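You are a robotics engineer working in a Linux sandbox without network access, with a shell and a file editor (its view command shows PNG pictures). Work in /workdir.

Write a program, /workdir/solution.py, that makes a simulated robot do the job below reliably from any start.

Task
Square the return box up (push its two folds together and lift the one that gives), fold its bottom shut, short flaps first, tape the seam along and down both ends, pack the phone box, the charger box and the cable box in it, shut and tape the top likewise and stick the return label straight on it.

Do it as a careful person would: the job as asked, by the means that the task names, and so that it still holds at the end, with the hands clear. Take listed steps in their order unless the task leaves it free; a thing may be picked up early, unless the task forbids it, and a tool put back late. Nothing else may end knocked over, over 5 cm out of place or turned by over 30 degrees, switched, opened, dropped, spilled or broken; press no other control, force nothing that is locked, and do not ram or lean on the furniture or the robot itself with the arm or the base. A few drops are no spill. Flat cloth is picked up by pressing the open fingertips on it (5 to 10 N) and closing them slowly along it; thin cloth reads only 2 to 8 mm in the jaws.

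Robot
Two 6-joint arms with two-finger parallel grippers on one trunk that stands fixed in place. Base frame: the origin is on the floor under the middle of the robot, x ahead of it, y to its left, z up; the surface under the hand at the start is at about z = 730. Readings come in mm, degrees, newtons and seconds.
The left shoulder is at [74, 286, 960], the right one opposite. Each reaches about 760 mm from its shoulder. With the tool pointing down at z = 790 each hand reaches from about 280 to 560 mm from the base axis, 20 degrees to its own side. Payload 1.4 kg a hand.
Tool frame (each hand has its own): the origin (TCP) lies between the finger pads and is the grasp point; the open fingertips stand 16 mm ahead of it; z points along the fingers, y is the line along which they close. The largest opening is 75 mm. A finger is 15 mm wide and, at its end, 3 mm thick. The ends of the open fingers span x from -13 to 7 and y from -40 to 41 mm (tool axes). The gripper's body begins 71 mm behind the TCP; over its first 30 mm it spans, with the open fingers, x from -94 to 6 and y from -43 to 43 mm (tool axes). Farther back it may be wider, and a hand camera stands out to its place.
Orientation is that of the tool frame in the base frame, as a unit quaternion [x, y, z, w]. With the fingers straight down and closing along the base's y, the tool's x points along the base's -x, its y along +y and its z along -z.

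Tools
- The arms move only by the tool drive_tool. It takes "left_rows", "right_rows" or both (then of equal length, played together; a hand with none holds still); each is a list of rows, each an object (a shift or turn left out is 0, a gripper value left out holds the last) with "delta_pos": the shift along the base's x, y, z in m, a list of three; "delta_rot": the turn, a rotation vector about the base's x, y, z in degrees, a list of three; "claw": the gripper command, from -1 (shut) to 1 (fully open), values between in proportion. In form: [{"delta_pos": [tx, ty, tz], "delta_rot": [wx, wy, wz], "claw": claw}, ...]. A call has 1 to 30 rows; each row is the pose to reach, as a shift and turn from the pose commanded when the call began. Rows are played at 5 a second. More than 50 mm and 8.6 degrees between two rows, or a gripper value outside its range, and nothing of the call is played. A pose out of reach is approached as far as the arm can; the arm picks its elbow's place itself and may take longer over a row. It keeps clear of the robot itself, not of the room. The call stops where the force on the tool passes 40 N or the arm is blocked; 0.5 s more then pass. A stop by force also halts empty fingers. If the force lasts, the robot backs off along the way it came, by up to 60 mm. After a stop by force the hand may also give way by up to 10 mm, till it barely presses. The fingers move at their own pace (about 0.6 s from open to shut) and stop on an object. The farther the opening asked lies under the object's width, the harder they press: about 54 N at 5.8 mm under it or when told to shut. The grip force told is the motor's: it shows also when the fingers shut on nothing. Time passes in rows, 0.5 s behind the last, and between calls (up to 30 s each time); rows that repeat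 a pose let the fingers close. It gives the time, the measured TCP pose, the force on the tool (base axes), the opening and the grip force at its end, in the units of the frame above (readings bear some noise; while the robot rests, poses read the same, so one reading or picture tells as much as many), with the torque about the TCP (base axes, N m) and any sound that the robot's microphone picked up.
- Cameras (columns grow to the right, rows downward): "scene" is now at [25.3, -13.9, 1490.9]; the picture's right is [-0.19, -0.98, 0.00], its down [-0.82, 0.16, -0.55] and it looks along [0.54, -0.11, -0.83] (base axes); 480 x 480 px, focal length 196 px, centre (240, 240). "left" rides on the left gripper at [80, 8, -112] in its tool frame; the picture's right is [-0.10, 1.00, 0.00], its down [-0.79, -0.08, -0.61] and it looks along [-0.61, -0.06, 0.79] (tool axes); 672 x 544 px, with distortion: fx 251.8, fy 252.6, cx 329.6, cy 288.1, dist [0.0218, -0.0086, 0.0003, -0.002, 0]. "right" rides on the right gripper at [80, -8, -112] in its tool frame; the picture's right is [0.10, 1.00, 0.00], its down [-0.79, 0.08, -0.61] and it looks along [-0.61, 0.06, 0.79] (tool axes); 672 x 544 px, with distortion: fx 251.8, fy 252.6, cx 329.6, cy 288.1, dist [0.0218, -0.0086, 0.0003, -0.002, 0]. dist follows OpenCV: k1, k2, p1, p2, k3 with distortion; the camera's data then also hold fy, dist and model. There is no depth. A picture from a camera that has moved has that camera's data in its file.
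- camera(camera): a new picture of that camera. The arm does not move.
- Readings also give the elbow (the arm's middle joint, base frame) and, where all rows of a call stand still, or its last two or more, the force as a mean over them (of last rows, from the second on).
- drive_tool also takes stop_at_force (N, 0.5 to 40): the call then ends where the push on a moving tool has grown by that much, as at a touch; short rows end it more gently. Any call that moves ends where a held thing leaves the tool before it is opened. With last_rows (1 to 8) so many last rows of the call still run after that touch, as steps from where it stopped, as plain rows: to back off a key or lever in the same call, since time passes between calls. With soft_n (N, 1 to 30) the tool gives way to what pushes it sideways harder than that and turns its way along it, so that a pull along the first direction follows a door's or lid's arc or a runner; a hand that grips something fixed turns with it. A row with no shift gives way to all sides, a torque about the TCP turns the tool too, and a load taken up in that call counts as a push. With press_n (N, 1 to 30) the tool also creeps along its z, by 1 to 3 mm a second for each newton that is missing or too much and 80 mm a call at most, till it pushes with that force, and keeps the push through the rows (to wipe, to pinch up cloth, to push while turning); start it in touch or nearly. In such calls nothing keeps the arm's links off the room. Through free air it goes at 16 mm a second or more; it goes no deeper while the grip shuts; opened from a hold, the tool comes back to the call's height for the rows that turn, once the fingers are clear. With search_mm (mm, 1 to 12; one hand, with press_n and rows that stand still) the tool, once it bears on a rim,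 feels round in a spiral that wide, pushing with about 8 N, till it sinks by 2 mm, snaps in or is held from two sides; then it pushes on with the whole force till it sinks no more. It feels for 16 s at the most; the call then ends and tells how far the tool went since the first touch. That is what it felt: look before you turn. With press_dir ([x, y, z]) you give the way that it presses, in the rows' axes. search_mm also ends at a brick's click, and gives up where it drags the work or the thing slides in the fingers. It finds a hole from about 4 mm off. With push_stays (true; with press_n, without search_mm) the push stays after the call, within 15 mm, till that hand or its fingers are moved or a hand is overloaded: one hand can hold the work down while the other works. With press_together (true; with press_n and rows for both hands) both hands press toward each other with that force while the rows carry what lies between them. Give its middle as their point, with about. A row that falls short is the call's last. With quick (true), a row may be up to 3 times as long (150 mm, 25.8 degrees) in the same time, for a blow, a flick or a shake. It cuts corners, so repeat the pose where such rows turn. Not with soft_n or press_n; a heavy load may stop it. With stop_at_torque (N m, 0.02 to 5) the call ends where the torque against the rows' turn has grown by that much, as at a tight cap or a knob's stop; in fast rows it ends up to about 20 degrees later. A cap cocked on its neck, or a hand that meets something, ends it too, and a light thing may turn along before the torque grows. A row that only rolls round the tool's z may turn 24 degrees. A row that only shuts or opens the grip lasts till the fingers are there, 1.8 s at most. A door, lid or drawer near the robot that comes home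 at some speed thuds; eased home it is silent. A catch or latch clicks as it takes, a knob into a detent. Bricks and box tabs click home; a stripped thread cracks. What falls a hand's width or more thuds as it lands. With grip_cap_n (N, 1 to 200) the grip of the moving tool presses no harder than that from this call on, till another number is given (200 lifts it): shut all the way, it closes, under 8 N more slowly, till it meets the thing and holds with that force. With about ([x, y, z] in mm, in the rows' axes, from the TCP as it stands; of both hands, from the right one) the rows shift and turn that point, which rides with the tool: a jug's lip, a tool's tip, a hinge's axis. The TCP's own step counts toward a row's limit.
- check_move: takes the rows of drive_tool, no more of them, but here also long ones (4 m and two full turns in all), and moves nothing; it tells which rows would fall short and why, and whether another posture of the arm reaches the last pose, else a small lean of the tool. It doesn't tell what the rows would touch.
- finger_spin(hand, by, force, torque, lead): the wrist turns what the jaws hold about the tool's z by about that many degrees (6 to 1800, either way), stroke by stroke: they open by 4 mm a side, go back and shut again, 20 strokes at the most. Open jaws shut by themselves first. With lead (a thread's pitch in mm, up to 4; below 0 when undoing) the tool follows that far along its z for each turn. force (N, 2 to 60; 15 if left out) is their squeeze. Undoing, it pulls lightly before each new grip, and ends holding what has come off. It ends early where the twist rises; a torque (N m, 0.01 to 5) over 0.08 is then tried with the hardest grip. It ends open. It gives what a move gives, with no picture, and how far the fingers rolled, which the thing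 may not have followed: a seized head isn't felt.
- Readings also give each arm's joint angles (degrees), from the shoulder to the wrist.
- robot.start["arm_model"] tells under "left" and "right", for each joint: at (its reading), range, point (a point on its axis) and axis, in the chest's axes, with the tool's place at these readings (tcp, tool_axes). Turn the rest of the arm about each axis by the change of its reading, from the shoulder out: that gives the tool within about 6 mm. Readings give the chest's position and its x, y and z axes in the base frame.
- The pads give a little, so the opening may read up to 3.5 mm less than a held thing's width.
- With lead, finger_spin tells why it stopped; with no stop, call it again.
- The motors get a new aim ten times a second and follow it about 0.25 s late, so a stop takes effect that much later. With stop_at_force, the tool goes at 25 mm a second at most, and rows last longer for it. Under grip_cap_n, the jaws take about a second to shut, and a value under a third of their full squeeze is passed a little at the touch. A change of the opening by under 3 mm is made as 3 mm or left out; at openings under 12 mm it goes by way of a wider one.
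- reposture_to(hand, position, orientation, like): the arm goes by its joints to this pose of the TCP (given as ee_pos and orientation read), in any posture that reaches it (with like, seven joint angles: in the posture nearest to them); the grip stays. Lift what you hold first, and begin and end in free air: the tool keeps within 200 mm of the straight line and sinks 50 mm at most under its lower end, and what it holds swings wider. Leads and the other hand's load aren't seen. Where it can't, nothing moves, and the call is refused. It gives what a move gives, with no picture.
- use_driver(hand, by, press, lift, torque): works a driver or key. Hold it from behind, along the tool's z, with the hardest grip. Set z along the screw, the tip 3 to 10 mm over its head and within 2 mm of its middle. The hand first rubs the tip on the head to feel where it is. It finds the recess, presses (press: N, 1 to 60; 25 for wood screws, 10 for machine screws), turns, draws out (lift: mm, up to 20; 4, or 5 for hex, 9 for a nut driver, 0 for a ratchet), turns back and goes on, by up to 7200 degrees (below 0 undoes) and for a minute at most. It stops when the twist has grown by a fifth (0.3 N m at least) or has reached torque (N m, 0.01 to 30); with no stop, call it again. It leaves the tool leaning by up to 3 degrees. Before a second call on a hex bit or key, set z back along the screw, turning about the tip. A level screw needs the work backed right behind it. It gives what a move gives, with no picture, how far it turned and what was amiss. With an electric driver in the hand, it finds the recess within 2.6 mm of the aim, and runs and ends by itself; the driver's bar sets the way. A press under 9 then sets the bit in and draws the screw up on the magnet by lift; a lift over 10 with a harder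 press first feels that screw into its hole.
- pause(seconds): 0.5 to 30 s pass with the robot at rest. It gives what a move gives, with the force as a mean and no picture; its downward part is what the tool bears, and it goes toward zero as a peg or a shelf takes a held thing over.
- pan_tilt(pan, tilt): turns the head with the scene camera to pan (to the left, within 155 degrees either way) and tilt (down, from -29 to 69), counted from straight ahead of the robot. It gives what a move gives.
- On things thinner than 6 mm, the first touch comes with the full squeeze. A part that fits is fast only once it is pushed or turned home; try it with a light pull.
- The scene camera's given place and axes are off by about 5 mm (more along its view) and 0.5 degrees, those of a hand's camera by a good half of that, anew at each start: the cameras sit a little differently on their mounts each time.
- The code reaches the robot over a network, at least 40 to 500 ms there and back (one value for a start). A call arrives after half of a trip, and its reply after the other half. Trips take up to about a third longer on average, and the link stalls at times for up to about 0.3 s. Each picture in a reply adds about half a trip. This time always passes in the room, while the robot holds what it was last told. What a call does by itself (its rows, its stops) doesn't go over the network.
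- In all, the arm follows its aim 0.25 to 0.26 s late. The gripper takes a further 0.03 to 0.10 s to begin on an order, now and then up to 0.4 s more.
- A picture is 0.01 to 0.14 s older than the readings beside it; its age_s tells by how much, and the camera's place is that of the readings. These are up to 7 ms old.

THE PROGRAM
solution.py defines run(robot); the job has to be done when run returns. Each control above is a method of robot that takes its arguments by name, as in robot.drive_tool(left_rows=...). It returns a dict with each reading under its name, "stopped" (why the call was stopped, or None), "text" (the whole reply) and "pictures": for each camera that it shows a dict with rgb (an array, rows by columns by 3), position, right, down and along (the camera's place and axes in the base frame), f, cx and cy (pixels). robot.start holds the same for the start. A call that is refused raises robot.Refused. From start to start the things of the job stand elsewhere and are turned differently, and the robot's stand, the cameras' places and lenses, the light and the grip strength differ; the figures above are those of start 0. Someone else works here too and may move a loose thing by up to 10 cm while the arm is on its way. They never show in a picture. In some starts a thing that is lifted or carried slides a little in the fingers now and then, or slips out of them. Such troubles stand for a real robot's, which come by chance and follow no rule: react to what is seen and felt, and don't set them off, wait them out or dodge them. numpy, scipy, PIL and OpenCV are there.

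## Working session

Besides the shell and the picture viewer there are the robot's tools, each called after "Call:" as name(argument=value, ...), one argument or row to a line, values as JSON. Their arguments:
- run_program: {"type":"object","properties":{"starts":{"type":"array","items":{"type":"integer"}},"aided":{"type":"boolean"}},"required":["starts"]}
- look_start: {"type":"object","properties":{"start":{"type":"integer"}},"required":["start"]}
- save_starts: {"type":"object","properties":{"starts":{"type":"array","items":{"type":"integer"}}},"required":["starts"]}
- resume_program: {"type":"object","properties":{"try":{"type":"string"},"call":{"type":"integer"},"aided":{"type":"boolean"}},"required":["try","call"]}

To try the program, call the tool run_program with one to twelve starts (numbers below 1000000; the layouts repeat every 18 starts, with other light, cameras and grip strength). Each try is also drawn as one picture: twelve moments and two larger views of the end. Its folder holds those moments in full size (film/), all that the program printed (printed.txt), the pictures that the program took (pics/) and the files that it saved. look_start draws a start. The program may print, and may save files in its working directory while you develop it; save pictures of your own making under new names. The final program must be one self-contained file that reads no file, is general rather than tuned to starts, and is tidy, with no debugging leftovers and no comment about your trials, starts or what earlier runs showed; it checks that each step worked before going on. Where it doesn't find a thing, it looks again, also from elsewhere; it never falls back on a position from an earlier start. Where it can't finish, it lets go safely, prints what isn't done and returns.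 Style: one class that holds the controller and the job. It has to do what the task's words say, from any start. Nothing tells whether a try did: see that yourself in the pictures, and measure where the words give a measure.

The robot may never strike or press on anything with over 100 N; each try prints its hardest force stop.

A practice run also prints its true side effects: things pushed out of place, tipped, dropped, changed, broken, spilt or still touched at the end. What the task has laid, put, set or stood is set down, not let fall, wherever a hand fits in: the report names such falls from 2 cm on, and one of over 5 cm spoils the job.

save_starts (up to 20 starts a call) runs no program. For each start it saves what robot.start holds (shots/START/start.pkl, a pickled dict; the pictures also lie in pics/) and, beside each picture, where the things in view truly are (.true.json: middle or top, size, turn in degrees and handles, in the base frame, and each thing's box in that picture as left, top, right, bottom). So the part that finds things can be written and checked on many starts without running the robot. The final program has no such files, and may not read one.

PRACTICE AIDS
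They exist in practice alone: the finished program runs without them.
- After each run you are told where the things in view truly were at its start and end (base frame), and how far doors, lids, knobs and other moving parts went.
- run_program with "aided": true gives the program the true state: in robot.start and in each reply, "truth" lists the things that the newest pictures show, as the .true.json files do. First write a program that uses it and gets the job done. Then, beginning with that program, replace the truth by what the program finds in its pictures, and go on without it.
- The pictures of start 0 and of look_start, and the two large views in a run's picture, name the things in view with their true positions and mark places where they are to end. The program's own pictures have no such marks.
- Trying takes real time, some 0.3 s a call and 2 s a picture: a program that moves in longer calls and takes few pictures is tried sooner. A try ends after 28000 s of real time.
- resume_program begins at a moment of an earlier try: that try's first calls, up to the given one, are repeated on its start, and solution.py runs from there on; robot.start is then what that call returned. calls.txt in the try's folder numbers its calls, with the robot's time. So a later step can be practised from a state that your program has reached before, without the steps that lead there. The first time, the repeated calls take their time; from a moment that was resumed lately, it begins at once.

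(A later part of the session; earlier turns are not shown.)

```bash
cd /workdir; wc -l src/*.py; cat mk; cat src/a_geo.py
```

```text
  210 src/a_geo.py
  208 src/b_things.py
  238 src/c_ctl.py
  304 src/d_see.py
  202 src/e_hand.py
  464 src/f_box.py
  108 src/g_job.py
    4 src/z_run.py
 1738 total
#!/bin/bash
# mk [script]: build solution.py, with a dev script or plain
cd /workdir
if [ -n "$1" ]; then cat src/[a-y]_*.py t/devtail.py t/$1.py > solution.py; else cat src/[a-z]_*.py | grep -v 'self.note(\|self.share' > solution.py; fi
python3 -m py_compile solution.py && wc -l solution.py
"""Square up, fold, tape, pack and label a return box with two soft arms.

Lengths are in mm, angles in degrees, forces in N, all in the base frame.
For the box, u runs along its long walls to the robot's right and w across them, away from it.
"""
import contextlib
import functools
import heapq
import itertools
from collections import Counter, namedtuple
from types import SimpleNamespace

import cv2
import numpy as np
from scipy.spatial.distance import cdist
from scipy.spatial.transform import Rotation

X, Y, Z = np.eye(3)
TABLE = 730.0

# ---------------------------------------------------------------- the robot
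HANDS = ("left", "right")
CAMERAS = ("scene", *HANDS)
SIDE = {"left": 1.0, "right": -1.0}
OTHER = {"left": "right", "right": "left"}
LIMITS = np.array([[-148, 173], [-88, 118], [20, 175], [-88, 88], [2, 178], [-118, 118]], float)
STIFFNESS = np.array([80, 80, 80, 10, 10, 10.0])      # N m per radian between command and reading
FLEX = np.array([0.0, 0.03, 0.03, 0.68, 0.5, 0.5])    # degrees per N m between reading and link
PARK = np.array([-38, -5, 85, 62, 90, 0.0])
WATCH = {"left": np.array([-18, 18, 111, 69, 30, 66.0]), "right": np.array([-41, 13, 88, 71, 56, -51.0])}
END_VIEW = np.array([-27, 14, 95, 43, 37, -98.0])
SURVEY = np.array([[14, 14, 93, 24, 70, -74], [8, 38, 57, 72, 47, 10], [-13, 37, 85, 67, 41, 34], [-7, 29, 95, 70, 50, 73],
                   [48, 21, 74, 70, 114, 82], [62, -6, 131, 9, 134, 83], [63, 5, 113, 70, 126, -84]], float)
OPEN = 75.0
TCP = np.zeros(3)
TIP = np.array([-3.0, 0, 16])
FINGER = np.array([(16, -13, 3), (-11, -23, 10), (-30, -42, 19), (-48, -68, 30), (-56, -90, 32), (-71, -94, 32)], float)
GRIPPER = np.array([(x, y, z, 0) for x in np.linspace(-94, 6, 6) for y in np.linspace(-43, 43, 5) for z in (-71, -87)]
                   + [(-44, 0, z, 32) for z in (-100, -125, -150, -175)]
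                   + [(x, 0, -122, 6) for x in (0, 20, 40, 60)] + [(85, 0, -118, 21)], float)

Spot = namedtuple("Spot", "point axes at opening push", defaults=(TIP, None, TCP))
Spot.__doc__ = "The tool, turned to axes, has its point `at` on `point` and exerts the force `push` there."


def unit(v):
    return np.asarray(v, float) / np.linalg.norm(v)


def cos(angle):
    return np.cos(np.radians(angle))


def sin(angle):
    return np.sin(np.radians(angle))


def heading(angle):
    return cos(angle) * X + sin(angle) * Y


def bearing(v):
    return np.degrees(np.arctan2(v[1], v[0]))


def wrap(angle, period=360):
    return (angle + period / 2) % period - period / 2


def near(state, goal, slack):
    """Whether a state (x, y, yaw) is within the slack (mm, degrees) of the goal."""
    return np.linalg.norm(state[:2] - goal[:2]) < slack[0] and abs(wrap(state[2] - goal[2])) <= slack[1]


def turned(rotvec):
    return Rotation.from_rotvec(np.radians(rotvec)).as_matrix()


def turn_of(matrix):
    return np.degrees(Rotation.from_matrix(matrix).as_rotvec())


def frame(z, x):
    """Axes with this z, and with x as near to the given one as may be."""
    z = unit(z)
    x = unit(x - (x @ z) * z)
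    return np.column_stack([x, np.cross(z, x), z])


def pose_of(spot):
    return spot.point - spot.axes @ spot.at, spot.axes


def moved(spot, shift=TCP, **changes):
    return spot._replace(point=spot.point + shift, **changes)


def above(spot, rise, back=0):
    """The spot raised and drawn back along the fingers, without its push."""
    return moved(spot, rise * Z - back * spot.axes[:, 2], push=TCP)


def on(state, spot, height=TABLE):
    """A spot given in the axes of a thing with this state (x, y, yaw), in the base frame."""
    turn = turned(state[2] * Z)
    return spot._replace(point=turn @ spot.point + [*state[:2], height], axes=turn @ spot.axes, push=turn @ spot.push)


def arm_chain(hand, q):
    """Shoulder, elbow, knuckle, wrist and TCP, and the tool's axes, for one or many sets of joint angles."""
    side = SIDE[hand]
    swing, shoulder, elbow, knuckle, yaw, roll = np.moveaxis(q, -1, 0)[..., None]
    out = cos(swing) * X - side * sin(swing) * Y

    def ray(angle):
        return sin(angle) * out + cos(angle) * Z

    pitch = shoulder + elbow + knuckle
    z = sin(yaw) * ray(pitch) - side * cos(yaw) * np.cross(Z, out)
    x = cos(roll) * ray(pitch + 90) - side * sin(roll) * np.cross(z, ray(pitch + 90))
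    links = [np.array([60, 300 * side, 960]) + 20 * out, 264 * ray(shoulder),
             245 * ray(shoulder + elbow) + 60 * ray(shoulder + elbow - 90), 74 * ray(pitch), 166.3 * z + 44 * x]
    return np.cumsum(np.stack(links, -2), -2), np.stack([x, np.cross(z, x), z], -1)


def tool_pose(hand, q):
    points, axes = arm_chain(hand, q)
    return points[..., 4, :], axes


def joints_for(hand, position, axes):
    """Joint angles that give a pose of the TCP; NaN where it is out of reach."""
    side = SIDE[hand]
    x, z = axes[:, 0], axes[:, 2]
    wrist = position - 166.3 * z - 44 * x - [60, 300 * side, 960]
    out = heading(bearing(wrist))
    pitch = wrap(np.degrees(np.arctan2(z @ out, z[2])) - 135) + 135
    far, high = wrist @ out - 20 - 74 * sin(pitch), wrist[2] - 74 * cos(pitch)
    upper, lower = 264.0, np.hypot(245, 60)
    stretch = (far ** 2 + high ** 2 - upper ** 2 - lower ** 2) / (2 * upper * lower)
    if abs(stretch) > 1:
        return np.full(6, np.nan)
    bend = np.degrees(np.arccos(stretch))
    shoulder = np.degrees(np.arctan2(far, high) - np.arctan2(lower * sin(bend), upper + lower * cos(bend)))
    elbow = bend + np.degrees(np.arctan2(60, 245))
    yaw = np.degrees(np.arcsin(np.clip(z[1] * out[0] - z[0] * out[1], -1, 1)))
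    level = cos(pitch) * out - sin(pitch) * Z
    roll = np.degrees(np.arctan2(np.linalg.det([level, x, z]), level @ x))
    return np.array([-side * bearing(wrist), shoulder, elbow, pitch - shoulder - elbow, 90 + side * yaw, -side * roll])


def joint_room(q):
    """How far the joint nearest to its end is from it."""
    return np.nan_to_num(np.minimum(q - LIMITS[:, 0], LIMITS[:, 1] - q).min(-1), nan=-99)


def joint_torques(hand, q, loads):
    """Torques (N m) that forces at points of the tool, given as (point, force), put on the joints."""
    (shoulder, elbow, knuckle, wrist, tcp), axes = arm_chain(hand, q)
    side = SIDE[hand]
    across = heading(90 - side * q[0])
    pivots = np.array([[60, 300 * side, 960], shoulder, elbow, knuckle, wrist, wrist])
    spins = np.array([-side * Z, across, across, across, -side * unit(np.cross(across, wrist - knuckle)), -side * axes[:, 2]])
    moment = sum((np.cross(tcp + axes @ at - pivots, force) for at, force in loads), np.zeros((6, 3)))
    return (spins * moment).sum(1) / 1000


def hand_balls(opening):
    """The gripper as balls (x, y, z, radius) in the tool's axes."""
    balls = []
    for z in (16, 7, -2, -11, -20, -30, -40, -48, -56, -68):
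        back, thick = (np.interp(-z, -FINGER[:, 0], FINGER[:, i]) for i in (1, 2))
        for x in np.linspace(back, 6, 2 + int((6 - back) / 24)):
            balls += [(x, s * (opening / 2 + t), z, 0) for s in (1, -1) for t in (0, thick)]
    return np.vstack([balls, GRIPPER])


def arm_balls(hand, q, balls):
    """The given balls of the hand and those of the arm's links in the base frame."""
    points, axes = arm_chain(hand, q)
    on_hand = points[..., 4:, :] + balls[:, :3] @ np.swapaxes(axes, -1, -2)
    place = np.r_[0.2:1:0.2, 1:2.01:0.125, 2.5, 3]
    share = np.maximum(0, 1 - np.abs(place[:, None] - np.arange(5)))
    radii = np.r_[balls[:, 3], np.interp(place, (0, 1, 1.3, 2, 3), (44, 52, 52, 40, 36))]
    centres = np.concatenate([on_hand, share @ points], -2)
    return np.concatenate([centres, np.broadcast_to(radii[:, None], centres.shape[:-1] + (1,))], -1)


def apart(one, other):
    """The least distance from one or many sets of balls (..., n, 4) to another set."""
    distance = (cdist(one[..., :3].reshape(-1, 3), other[:, :3]) - other[:, 3]).min(1)
    return (distance.reshape(one.shape[:-1]) - one[..., 3]).min(-1)


def block(centre, size, axes=np.eye(3)):
    return np.asarray(centre, float), axes, np.asarray(size, float) / 2


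def gap(balls, blocks):
    """The least distance from the balls (..., n, 4) to any of the blocks; below zero inside."""
    least = np.full(balls.shape[:-2], 999.0)
    for centre, axes, half in blocks:
        d = np.abs((balls[..., :3] - centre) @ axes) - half
        away = np.sqrt((np.maximum(d, 0) ** 2).sum(-1)) + np.minimum(d.max(-1), 0) - balls[..., 3]
        least = np.minimum(least, away.min(-1))
    return least


TRUNK = [block((45, 0, 867), (250, 880, 44)), block((0, 0, 1200), (120, 120, 600))]
TABLE_TOP = block((500, 0, TABLE - 100), (2000, 3000, 200))
```

```bash
cd /workdir; cat src/b_things.py src/c_ctl.py
```

```text
# ---------------------------------------------------------------- the things
ITEMS = {"phone": np.array([138, 58, 30.0]), "charger": np.array([70, 50, 34.0]), "cable": np.array([85, 46, 26.0])}
LABEL_HEIGHT = 805.0
LABEL_OFFSET = 20    # from the seam to the middle of the stuck label
# How a thing differs from the table in log(red / green), log(blue / green) and log(green), scaled to about one.
COLOURS = {"box": (1.8, -1.8, 0), "phone": (3, -3, 1.2), "label": (0, 0, 3.5), "leaflet": (1, -1, 4), "charger": (-1.6, 1.6, 0),
           "cable": (0.5, -1.2, 0), "gun": (1.6, 1.6, 0), "sticker": (-1.2, 1.2, 1)}
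GRID = np.stack(np.meshgrid(np.arange(150, 1000, 4.0), np.arange(-950, 600, 4.0), 0, indexing="ij"), -1)[:, :, 0]
FLAPS = ("left", "right", "near", "far")
FOLDS = ((0, 0, 0, 0), (0, 55, 0, 0), (55, 55, 0, 0), (85, 85, 42, 0), (85, 85, 42, 42), (90, 90, 90, 90))
LEANING = 25         # a flap that stays in by more than this is creased
FITS = 0.55          # the share of a thing's outline that the pictures must bear out
TRIES = 5
# Width in the jaws, squeeze, weight and centre of mass.
GRIPS = {"phone": (58, 20, 2.0, 15 * Z), "charger": (49.5, 20, 0.8, 17 * Z), "cable": (45.5, 20, 0.6, 13 * Z), "gun": (22, 200, 5.0, np.array([10, -5, 29.0]))}
# How an item is held to go into the box (pitch, offset) and where it goes (u, w, headings of the tool's x, height).
PACKING = {"phone": (16, 24, 0, 0, (0, 180), 8), "charger": (0, 16, -29, -10, (-90,), 38), "cable": (0, 22, 29, -5, (-90,), 38)}
ROLLER = np.array([140.5, -49.5, 29])
HOVER = 75.0
ASIDE = 170          # the work keeps to the right of this y
# Where the arms can do each piece of the work (x, y, yaw).
SQUARING, SQUARED = np.array([425, -140, -86.0]), np.array([418, -45, -86.0])
FOLDING, TAPING = np.array([480, -212, -64.0]), np.array([420, -152, -49.0])
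LYING, FILLING = np.array([470, -130, -75.0]), np.array([355, -5, -119.0])
GUN_STAND = np.array([390, -543, 47.0])


def placed(parts, origin, axes):
    return [(origin + axes @ centre, axes @ turn, half) for centre, turn, half in parts]


def balls_of(parts):
    """Points on the edges and faces of blocks, as balls without a radius."""
    points = np.vstack([centre + np.array(list(itertools.product(*[np.linspace(-h, h, 2 + int(h / 25)) if h > 3 else [0] for h in half]))) @ axes.T
                        for centre, axes, half in parts])
    return np.c_[points, np.zeros(len(points))]


def board(start, along, length, across, width, outward):
    """A panel of card, from the middle of one edge of its inner face."""
    return block(start + along * length / 2 + 2 * outward, (length, width, 4), np.column_stack([along, across, outward]))


def box_parts(skew, flaps, far_end):
    """The box about its middle: x along the long walls, z toward the end whose flaps are given."""
    short, slant = cos(skew) * X + sin(skew) * Y, sin(skew) * X - cos(skew) * Y
    walls = [(-95 * X, -slant, short, 140, 42), (95 * X, slant, short, 140, 42), (-70 * short, -Y, X, 190, 46), (70 * short, Y, X, 190, 46)]
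    parts = [board(middle - height * Z, Z, 2 * height, across, width, out) for middle, out, across, width, height in walls]
    for end, angles in ((Z, flaps), (-Z, [far_end] * 4)):
        for (middle, out, across, width, height), angle in zip(walls, angles):
            along, outward = cos(angle) * end - sin(angle) * out, cos(angle) * out + sin(angle) * end
            parts.append(board(middle + 2 * (out - outward) + height * end, along, 70, across, width - 2, outward))
    return parts


def gun_parts(whole):
    """The tape gun about its middle, lying on its side: its red handle and hub, or all of it."""
    handle = [block((-92, -17, 0), (122, 22, 34))]
    if whole:
        return handle + [block((32, 8.5, 0), (100, 100, 58), turned(angle * Z)) for angle in (0, 45)] + [block((115, -38, 0), (76, 50, 58))]
    return handle + [block((32, 8.5, 27), (72, 19.3, 1), turned(angle * Z)) for angle in range(0, 180, 30)]


def shape(name, whole):
    """Blocks about the place on the table under a thing: what shows of it in its colour, or all of it."""
    if name == "gun":
        return placed(gun_parts(whole), 29 * Z, np.eye(3))
    if name == "leaflet":
        return [block((0, -31, 132), (420, 3, 295), turned(-26 * X))]
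    if name == "feeder":
        return [block((0, 26, 37), (120, 118, 74))]
    if name == "label":
        return [block((0, 0, LABEL_HEIGHT - TABLE), (76, 114, 0.4))] + shape("feeder", whole) * whole
    if name == "sticker":
        return [block((0, 0, 97), (114, 76, 0.4))]
    size = ITEMS[name]
    return [block(size[2] * Z, (*size[:2], 0.4))] if name == "phone" and not whole else [block(size[2] / 2 * Z, size)]


def item_grasp(name, flip, pitch, lean, off):
    """A grasp from above across an item, in its own axes."""
    _, width, height = ITEMS[name]
    x, opening = heading(flip), min(OPEN, width + 22)
    tip = max(height - 19, 6 + opening / 2 * sin(abs(lean)) + 10 * sin(abs(pitch)))
    return Spot((off + 16 * sin(pitch)) * x + tip * Z, turned(lean * x) @ frame(-Z, x) @ turned(pitch * Y), 16 * Z, opening)


def gun_grasp(along, flip, pitch, lean):
    """A grasp from above across the tape gun's handle, in the gun's own axes."""
    return Spot(np.array([along, -17, 25 + 30 * sin(abs(lean))]), turned(lean * X) @ frame(-Z, heading(flip)) @ turned(pitch * Y), TCP, 60)


def short_spot(side, angle, away=0, rho=57, force=0, lean=0.15):
    """Closed fingertips on the outside of a short flap (-1 left, 1 right), from the middle of the box's rim."""
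    along, normal = cos(angle) * Z - side * sin(angle) * X, sin(angle) * Z + side * cos(angle) * X
    tilt = np.interp(angle, (15, 70), (80, 50))
    axes = frame(lean * Y - Z if side > 0 else sin(tilt) * X - cos(tilt) * Z, -Y)
    return Spot(95 * side * X - 48 * Y + rho * along + (5 + away) * normal, axes, TIP, 0, -force * normal)


def long_spot(side, angle):
    """Fingers round the left end of a long flap (-1 near, 1 far), from the middle of the box's rim."""
    along = cos(angle) * Z - side * sin(angle) * Y
    return Spot(72 * side * Y - 89 * X + 4 * Z + 54 * along, frame(cos(18) * X - sin(18) * along, -along), TCP, 45)


def sheet_spot(ahead, rise, pitch, swivel, opening=0):
    """Fingers over and under the near end of a sheet that lies along x."""
    return Spot(ahead * X + rise * Z, turned(pitch * Y) @ frame(heading(swivel), heading(swivel + 90)), TIP, opening)


def peeling(label, swivel):
    """Spots that lead onto the label's free end (four) and then draw it off its feeder."""
    path = ((-50, 60), (-25, 0), (-20, 0), (18, 0), (13, 10), (-12, 20), (-45, 28), (-65, 50), (-65, 115))
    return [on(label + [0, 0, 90], sheet_spot(ahead - 57, rise, 10, swivel, 22 * (i < 4)), LABEL_HEIGHT) for i, (ahead, rise) in enumerate(path)]


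def laying(swivel):
    """Spots, from the middle of the box's rim, that let the hanging label down on the top (six) and then come out from under it."""
    path = ((-41, 106, 8), (-31, 66, 8), (-31, 39, 8), (-35, 28, 14), (-38, 18, 21), (-39, 11, 26),
            (-39, 17, 26), (-49, 18, 26), (-61, 20, 26), (-81, 24, 26), (-110, 46, 26), (-110, 100, 26))
    return [moved(sheet_spot(*pose, swivel, 13 * (i > 5)), LABEL_OFFSET * Y) for i, pose in enumerate(path)]


def dab(ahead, aside, rise=0, force=0):
    """Closed fingertips on the stuck label, from the middle of the box's rim."""
    return Spot(np.array([ahead, LABEL_OFFSET + aside, 6.0 + rise]), frame(0.35 * Y - 0.05 * X - Z, -Y), TIP, 0, -force * Z)


# ---------------------------------------------------------------- pictures
def project(view, eye, points):
    """Pixels of points for a camera at eye (position, axes)."""
    local = (points - eye[0]) @ eye[1]
    depth = np.maximum(local[..., 2], 1.0)
    x, y = np.clip(local[..., 0] / depth, -2, 2), np.clip(local[..., 1] / depth, -2, 2)
    k1, k2, p1, p2 = view.dist[:4]
    r = x * x + y * y
    gain = 1 + k1 * r + k2 * np.minimum(r, 4) ** 2
    return np.stack([x * gain + 2 * p1 * x * y + p2 * (r + 2 * x * x), y * gain + p1 * (r + 2 * y * y) + 2 * p2 * x * y], -1) * view.focal + view.centre


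def sample(image, pixels):
    """The image at the pixels; NaN outside of it."""
    flat = pixels.reshape(-1, 2).astype(np.float32)
    padded = np.concatenate([flat, np.zeros((-len(flat) % 1024 or 1024, 2), np.float32)]).reshape(-1, 1024, 2)
    values = cv2.remap(image, padded, None, cv2.INTER_LINEAR, borderValue=(np.nan,) * 3)
    return values.reshape(-1, *image.shape[2:])[:len(flat)].reshape(pixels.shape[:-1] + image.shape[2:])


def first_hits(origin, points, parts):
    """For each point and part, how far past the point the ray to it enters the part; inf if it never does."""
    centres, axes, halves = map(np.array, zip(*parts))
    distance = np.linalg.norm(points - origin, axis=1, keepdims=True)
    ray = np.einsum("nk,mkj->nmj", (points - origin) / distance, axes) + 1e-12
    start = np.einsum("mk,mkj->mj", origin - centres, axes)
    a, b = (-halves - start) / ray, (halves - start) / ray
    enter, leave = np.minimum(a, b).max(-1), np.maximum(a, b).min(-1)
    return np.where((enter < leave) & (enter > 0), enter - distance, np.inf)


def outline(parts, others, origin, spacing):
    """Points where the parts stand out against what is behind them, seen from origin, spacing radians apart."""
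    owner, local, along = [], [], []
    for index, (centre, axes, half) in enumerate(parts):
        seen_from = (origin - centre) @ axes
        for a in np.flatnonzero(half > 6):
            b, c = (a + 1) % 3, (a + 2) % 3
            for signs in itertools.product((-1, 1), repeat=2):
                if (signs[0] * seen_from[b] > half[b]) != (signs[1] * seen_from[c] > half[c]):
                    count = 2 + int(2 * half[a] * np.hypot(seen_from[b], seen_from[c]) / (seen_from @ seen_from) / spacing)
                    edge = np.empty((count, 3))
                    edge[:, a], edge[:, [b, c]] = np.linspace(-1, 1, 2 * count + 1)[1::2] * (half[a] - 2), signs * half[[b, c]]
                    owner, local, along = owner + [index] * count, local + list(edge), along + [axes[:, a]] * count
    marks = SimpleNamespace(owner=np.array(owner), local=np.array(local))
    points = points_of(marks, parts)
    out = np.cross(points - origin, along)
    out *= np.sign(((points - np.array([part[0] for part in parts])[owner]) * out).sum(1))[:, None] / np.linalg.norm(out, axis=1, keepdims=True)
    behind = first_hits(origin, points + 4 * out, parts).min(1)
    keep = (first_hits(origin, points, parts + others).min(1) > -1.5) & (behind > 15)
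    return SimpleNamespace(owner=marks.owner[keep], local=marks.local[keep], points=points[keep], out=out[keep], outer=np.isinf(behind[keep]))


def points_of(marks, parts):
    centres, axes, _ = map(np.array, zip(*parts))
    return centres[marks.owner] + np.einsum("nij,nj->ni", axes[marks.owner], marks.local)


def contrast(view, name, inner, outer):
    """How much more the inner pixels look like the thing than the outer ones, up to 1; NaN where unseen."""
    return np.clip((sample(view.tones, inner) - sample(view.tones, outer)) @ COLOURS[name], -0.5, 1)


def find_edges(view, name, pixels, normals, outer, reach):
    """How far along each normal the picture shows the edge, and how clear it is (0 to 1)."""
    steps = np.arange(-reach - 1.5, reach + 1.6, 0.5)
    line = pixels[:, None] + steps[:, None] * normals[:, None]
    colour, tone = sample(view.rgb, line), sample(view.tones, line) @ COLOURS[name]
    slope = np.linalg.norm(colour[:, 4:-2] - colour[:, 2:-4], axis=-1) / (colour[:, 3:-3].sum(-1) + 60)
    likely = np.where(outer[:, None], np.clip(1.6 * (tone[:, :-6] - tone[:, 6:]), 0.02, 1), 0.5)
    slope, steps, rows = np.nan_to_num(slope), steps[3:-3], np.arange(len(pixels))
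    peak = np.pad((slope[:, 1:-1] >= slope[:, :-2]) & (slope[:, 1:-1] > slope[:, 2:]), ((0, 0), (1, 1)))
    merit = np.nan_to_num(peak * np.sqrt(slope / 0.02) * likely)
    best = (merit * np.exp(-0.5 * (steps / reach) ** 2)).argmax(1).clip(1, len(steps) - 2)
    before, here, after = (slope[rows, best + i] for i in (-1, 0, 1))
    fine = np.clip(0.25 * (after - before) / np.maximum(2 * here - before - after, 1e-9), -0.25, 0.25)
    return steps[best] + fine, np.where(np.isnan(tone).any(1), np.nan, np.minimum(merit[rows, best], 1))


class Packer:
    """The controller and the job. A step that goes wrong raises RuntimeError."""

    def __init__(self, robot):
        self.robot = robot
        self.now = robot.start
        self.offsets = {hand: np.zeros(6) for hand in HANDS}
        self.mounts = {camera: np.zeros(6) for camera in CAMERAS}
        self.opening = {hand: self.width(hand) for hand in HANDS}
        self.held = dict.fromkeys(HANDS)
        self.command, self.aim, self.give = {}, {}, {}
        self.things = {}
        self.homes = {}
        self.table = TABLE_TOP
        self.stance = "lying"
        self.at_rest = self.surveyed = self.bottom_shut = self.sealed = self.labelled = False
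        self.swivel = None
        self.elbow_room = 30
        self.heard = []
        self.trim = np.zeros(3)
        self.random = np.random.default_rng(0)

    # ------------------------------------------------------------ readings
    def width(self, hand):
        return self.now[hand + "_gripper_width"]

    def reading(self, hand):
        return np.array(self.now[hand + "_ee_pos"], float), Rotation.from_quat(self.now[hand + "_orientation"]).as_matrix()

    def read_joints(self, hand):
        return np.delete(np.array(self.now[hand + "_joint angles"], float), 2)

    def weights(self, hand):
        held = self.held[hand]
        return [(held.centre, -held.weight * Z)] if held else []

    def slack(self, hand, q, loads):
        """True joint angles less their readings."""
        return self.offsets[hand] + FLEX * joint_torques(hand, q, loads + [(np.array([-44, 0, -96.0]), -9 * Z)])

    def joints(self, hand):
        q, aim = self.read_joints(hand), self.aim[hand]
        return q + self.slack(hand, q, self.weights(hand) + [(aim.at, -aim.push)])

    def where(self, hand, at=TIP):
        position, axes = tool_pose(hand, self.joints(hand))
        return position + axes @ at

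    def miss(self, hand):
        """From the aim to where that point of the tool has got to."""
        return self.where(hand, self.aim[hand].at) - self.aim[hand].point

    # ------------------------------------------------------------ motion
    def rebase(self):
        """Take the arms' present poses as their commands."""
        for hand in HANDS:
            position, axes = self.reading(hand)
            try:
                self.now = self.robot.reposture_to(hand=hand, position=position.tolist(), orientation=Rotation.from_matrix(axes).as_quat().tolist(),
                                                   like=list(self.now[hand + "_joint angles"]))
            except self.robot.Refused:
                pass
            self.command[hand] = position, axes
            q = joints_for(hand, position, axes)
            self.give[hand] = self.slack(hand, q, self.weights(hand))
            self.aim[hand] = Spot(*tool_pose(hand, q + self.give[hand]), TCP)

    def give_at(self, hand, spot):
        """True joint angles less those to command, so that the soft arm holds the spot with its push."""
        q = joints_for(hand, *pose_of(spot))
        loads = self.weights(hand) + [(spot.at, -spot.push)]
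        return self.slack(hand, q, loads) + np.degrees(joint_torques(hand, q, loads) / STIFFNESS)

    def go(self, step=30.0, turn=6.0, rows=1, **paths):
        """Lead one hand or both in straight lines through a spot or a list of them."""
        paths = {hand: path if isinstance(path, list) else [path] for hand, path in paths.items()}
        commands = {hand: [] for hand in paths}
        last = {hand: (self.aim[hand], self.give[hand], self.opening[hand]) for hand in paths}
        for index in range(max(map(len, paths.values()))):
            legs, count = {}, rows
            for hand, path in paths.items():
                spot = path[min(index, len(path) - 1)]
                if joint_room(joints_for(hand, *pose_of(spot))) < -1:
                    raise RuntimeError(f"the {hand} hand cannot reach its aim")
                position, axes = pose_of(last[hand][0])
                start, spin = position + axes @ spot.at, turn_of(spot.axes @ axes.T)
                legs[hand] = spot, start, axes, spin
                count = max(count, int(np.ceil(max(np.linalg.norm(spot.point - start) / step, np.linalg.norm(spin) / turn))))
            for hand, (spot, start, axes, spin) in legs.items():
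                _, give0, opening0 = last[hand]
                give, opening = self.give_at(hand, spot), opening0 if spot.opening is None else spot.opening
                for t in np.arange(1, count + 1) / count:
                    q = joints_for(hand, *pose_of(Spot(start + t * (spot.point - start), turned(t * spin) @ axes, spot.at)))
                    if np.isnan(q[0]):
                        raise RuntimeError(f"the {hand} hand's way is out of reach")
                    commands[hand].append((*tool_pose(hand, q - give0 - t * (give - give0)), opening0 + t * (opening - opening0)))
                last[hand] = spot, give, opening
        self.play(commands)
        for hand in paths:
            self.aim[hand], self.give[hand], self.opening[hand] = last[hand]

    def play(self, commands, **options):
        """Send commanded poses and openings as rows, splitting steps that are too long for one."""
        rows = {hand: [] for hand in commands}
        for poses in zip(*commands.values()):
            before = [row[-1] if row else self.command[hand] for hand, row in rows.items()]
            steps = [(b[0] - a[0], turn_of(b[1] @ a[1].T)) for a, b in zip(before, poses)]
            count = 1 + int(max(max(np.linalg.norm(shift) / 48, np.linalg.norm(spin) / 8.3) for shift, spin in steps))
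            for row, a, b, (shift, spin) in zip(rows.values(), before, poses, steps):
                row += [(a[0] + t * shift, turned(t * spin) @ a[1], b[2]) for t in np.arange(1, count + 1) / count]
        for first in range(0, max(map(len, rows.values())), 30):
            call = {}
            for hand, row in rows.items():
                position, axes = self.command[hand]
                call[hand + "_rows"] = [{"delta_pos": ((p - position) / 1000).tolist(), "delta_rot": turn_of(a @ axes.T).tolist(),
                                         "claw": float(np.clip(2 * opening / OPEN - 1, -1, 1))} for p, a, opening in row[first:first + 30]]
                self.command[hand] = row[first:first + 30][-1][:2]
            self.now, self.at_rest = self.robot.drive_tool(**call, **options), False
            self.heard += str(self.now.get("heard", "")).replace(",", " ").split()
            trouble = self.now["stopped"] or next((key for key in self.now if "out of reach" in key), None)
            if trouble:
                for hand in HANDS:
                    if "left the tool" in trouble and hand + " hand" in trouble:
                        self.lose(hand)
                self.elbow_room += 8 * ("other arm" in self.now["text"])
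                self.rebase()
                raise RuntimeError(trouble)

    def lose(self, hand):
        """Take what the hand held to lie under it."""
        held = self.held[hand]
        if held:
            position, axes = tool_pose(hand, self.joints(hand))
            self.things[held.name] = np.array([*(position + axes @ held.origin)[:2], bearing(axes @ held.axes[:, 0])])
            self.held[hand] = None

    def grip(self, hand, opening, force=200):
        """Work the fingers with the arm still, and give the width they come to."""
        self.opening[hand] = opening
        self.play({hand: [(*self.command[hand], opening)] * (3 if opening else 6)}, grip_cap_n=force)
        return self.width(hand)

    def shift(self, hand, by, **options):
        """Move straight on from the aim and stop pushing."""
        self.go(**{hand: moved(self.aim[hand], by, push=TCP, opening=None)}, **options)

    # ------------------------------------------------------------ finding a way
    def balls(self, hand, opening=None):
        balls = hand_balls(self.opening[hand] if opening is None else opening)
        return np.vstack([balls, self.held[hand].balls]) if self.held[hand] else balls

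    def carried(self):
        return [held.name for held in self.held.values() if held]

    def obstacles(self, but=()):
        return [part for name in self.things if name not in (*but, *self.carried()) for part in self.parts(name, whole=True)]

    def clearance(self, hand, q, balls, blocks):
        """Room between the arm at joint angles q (n, 6) and the blocks, the table, the trunk and the other arm."""
        mine = arm_balls(hand, q, balls)
        theirs = arm_balls(OTHER[hand], self.joints(OTHER[hand]), self.balls(OTHER[hand]))
        return np.minimum(gap(mine, blocks + TRUNK + [TABLE_TOP]), apart(mine, theirs) - self.elbow_room)

    def route(self, hand, start, goal, balls, blocks):
        """Joint angles along the shortest way found that keeps clear of everything."""
        ends = np.array([start, goal])
        ends_room, ends_balls = self.clearance(hand, ends, balls, blocks), arm_balls(hand, ends, balls[::16])[..., :3]

        def free(q, room):
            off = np.linalg.norm(arm_balls(hand, q, balls[::16])[:, None, :, :3] - ends_balls, axis=-1).max(-1)
            return self.clearance(hand, q, balls, blocks) >= np.minimum(room, (ends_room - 2 + 0.12 * off).min(-1))

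        def length(a, b):
            return np.linalg.norm((b - a) * [9, 9, 7, 4.5, 3.5, 3], axis=-1)

        def between(a, b):
            return np.linspace(a, b, 2 + int(length(a, b) / 22))

        if free(between(start, goal), 35).all():
            return ends
        lifts = [joints_for(hand, p + rise * Z - back * axes[:, 2], axes) for p, axes in zip(*tool_pose(hand, ends))
                 for rise, back in ((50, 0), (120, 0), (200, 0), (0, 70), (60, 70))]
        for room, spread in ((35, 1.0), (22, 1.3), (12, 1.6)):
            loose = start + self.random.uniform(-0.1, 1.1, (60, 1)).clip(0, 1) * (goal - start)
            loose += spread * self.random.normal([0, -12, -4, 0, 0, 0], [12, 12, 14, 20, 14, 18], (60, 6))
            nodes = np.vstack([lifts, loose])
            nodes = nodes[joint_room(nodes) > 7]
            nodes = np.vstack([ends, nodes[free(nodes, room)]])
            queue, reached = [(0.0, 0.0, (0,))], set()
            while queue:
                _, cost, way = heapq.heappop(queue)
                if way[-1] in reached or len(way) > 1 and not free(between(*nodes[list(way[-2:])]), room).all():
                    continue
                if way[-1] == 1:
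                    return nodes[list(way)]
                reached.add(way[-1])
                for i in set(range(len(nodes))) - reached:
                    further = cost + length(nodes[way[-1]], nodes[i]) + 40
                    heapq.heappush(queue, (further + length(nodes[i], goal), further, way + (i,)))
        raise RuntimeError(f"no free way for the {hand} hand")

    def travel(self, hand, spot, but=()):
        """Bring the hand to the spot through free air, round whatever is in the way."""
        goal = joints_for(hand, *pose_of(spot))
        if joint_room(goal) < 0:
            raise RuntimeError(f"the {hand} hand cannot reach its aim")
        opening = self.opening[hand] if spot.opening is None else spot.opening
        start = joints_for(hand, *pose_of(self.aim[hand]))
        way = self.route(hand, start, goal, self.balls(hand, max(opening, self.opening[hand])), self.obstacles(but))
        spots = []
        for a, b in zip(way, way[1:]):
            positions, axes = tool_pose(hand, np.linspace(a, b, 9))
            count = 1 + int(max(np.linalg.norm(np.diff(positions, axis=0), axis=1).max() / 34,
                                np.linalg.norm(turn_of(axes[1:] @ axes[:-1].transpose(0, 2, 1)), axis=1).max() / 7) * 8)
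            spots += [Spot(*tool_pose(hand, a + t * (b - a)), TCP) for t in np.r_[1:count + 1, count] / count]
        spots[-1] = spot
        self.go(step=48, turn=8.3, **{hand: spots})

    def assume(self, hand, q):
        if np.abs(self.joints(hand) - q).max() > 4:
            self.travel(hand, Spot(*tool_pose(hand, q), TCP))

    def park(self, *hands):
        for hand in hands or HANDS:
            self.assume(hand, PARK)

    def watch(self, *hands):
        """Hold the hands aside with their cameras on the work."""
        for hand in hands or HANDS:
            self.assume(hand, WATCH[hand])

    def can_reach(self, hand, spots, blocks, margin=5):
        """Whether the arm can hold each of the spots, clear of its joints' ends and of the blocks."""
        q = np.array([joints_for(hand, *pose_of(spot)) for spot in spots])
        return (joint_room(q - self.offsets[hand]).min() > margin
                and gap(arm_balls(hand, q, hand_balls(spots[0].opening)), blocks + TRUNK + [TABLE_TOP]).min() > margin - 1)
```

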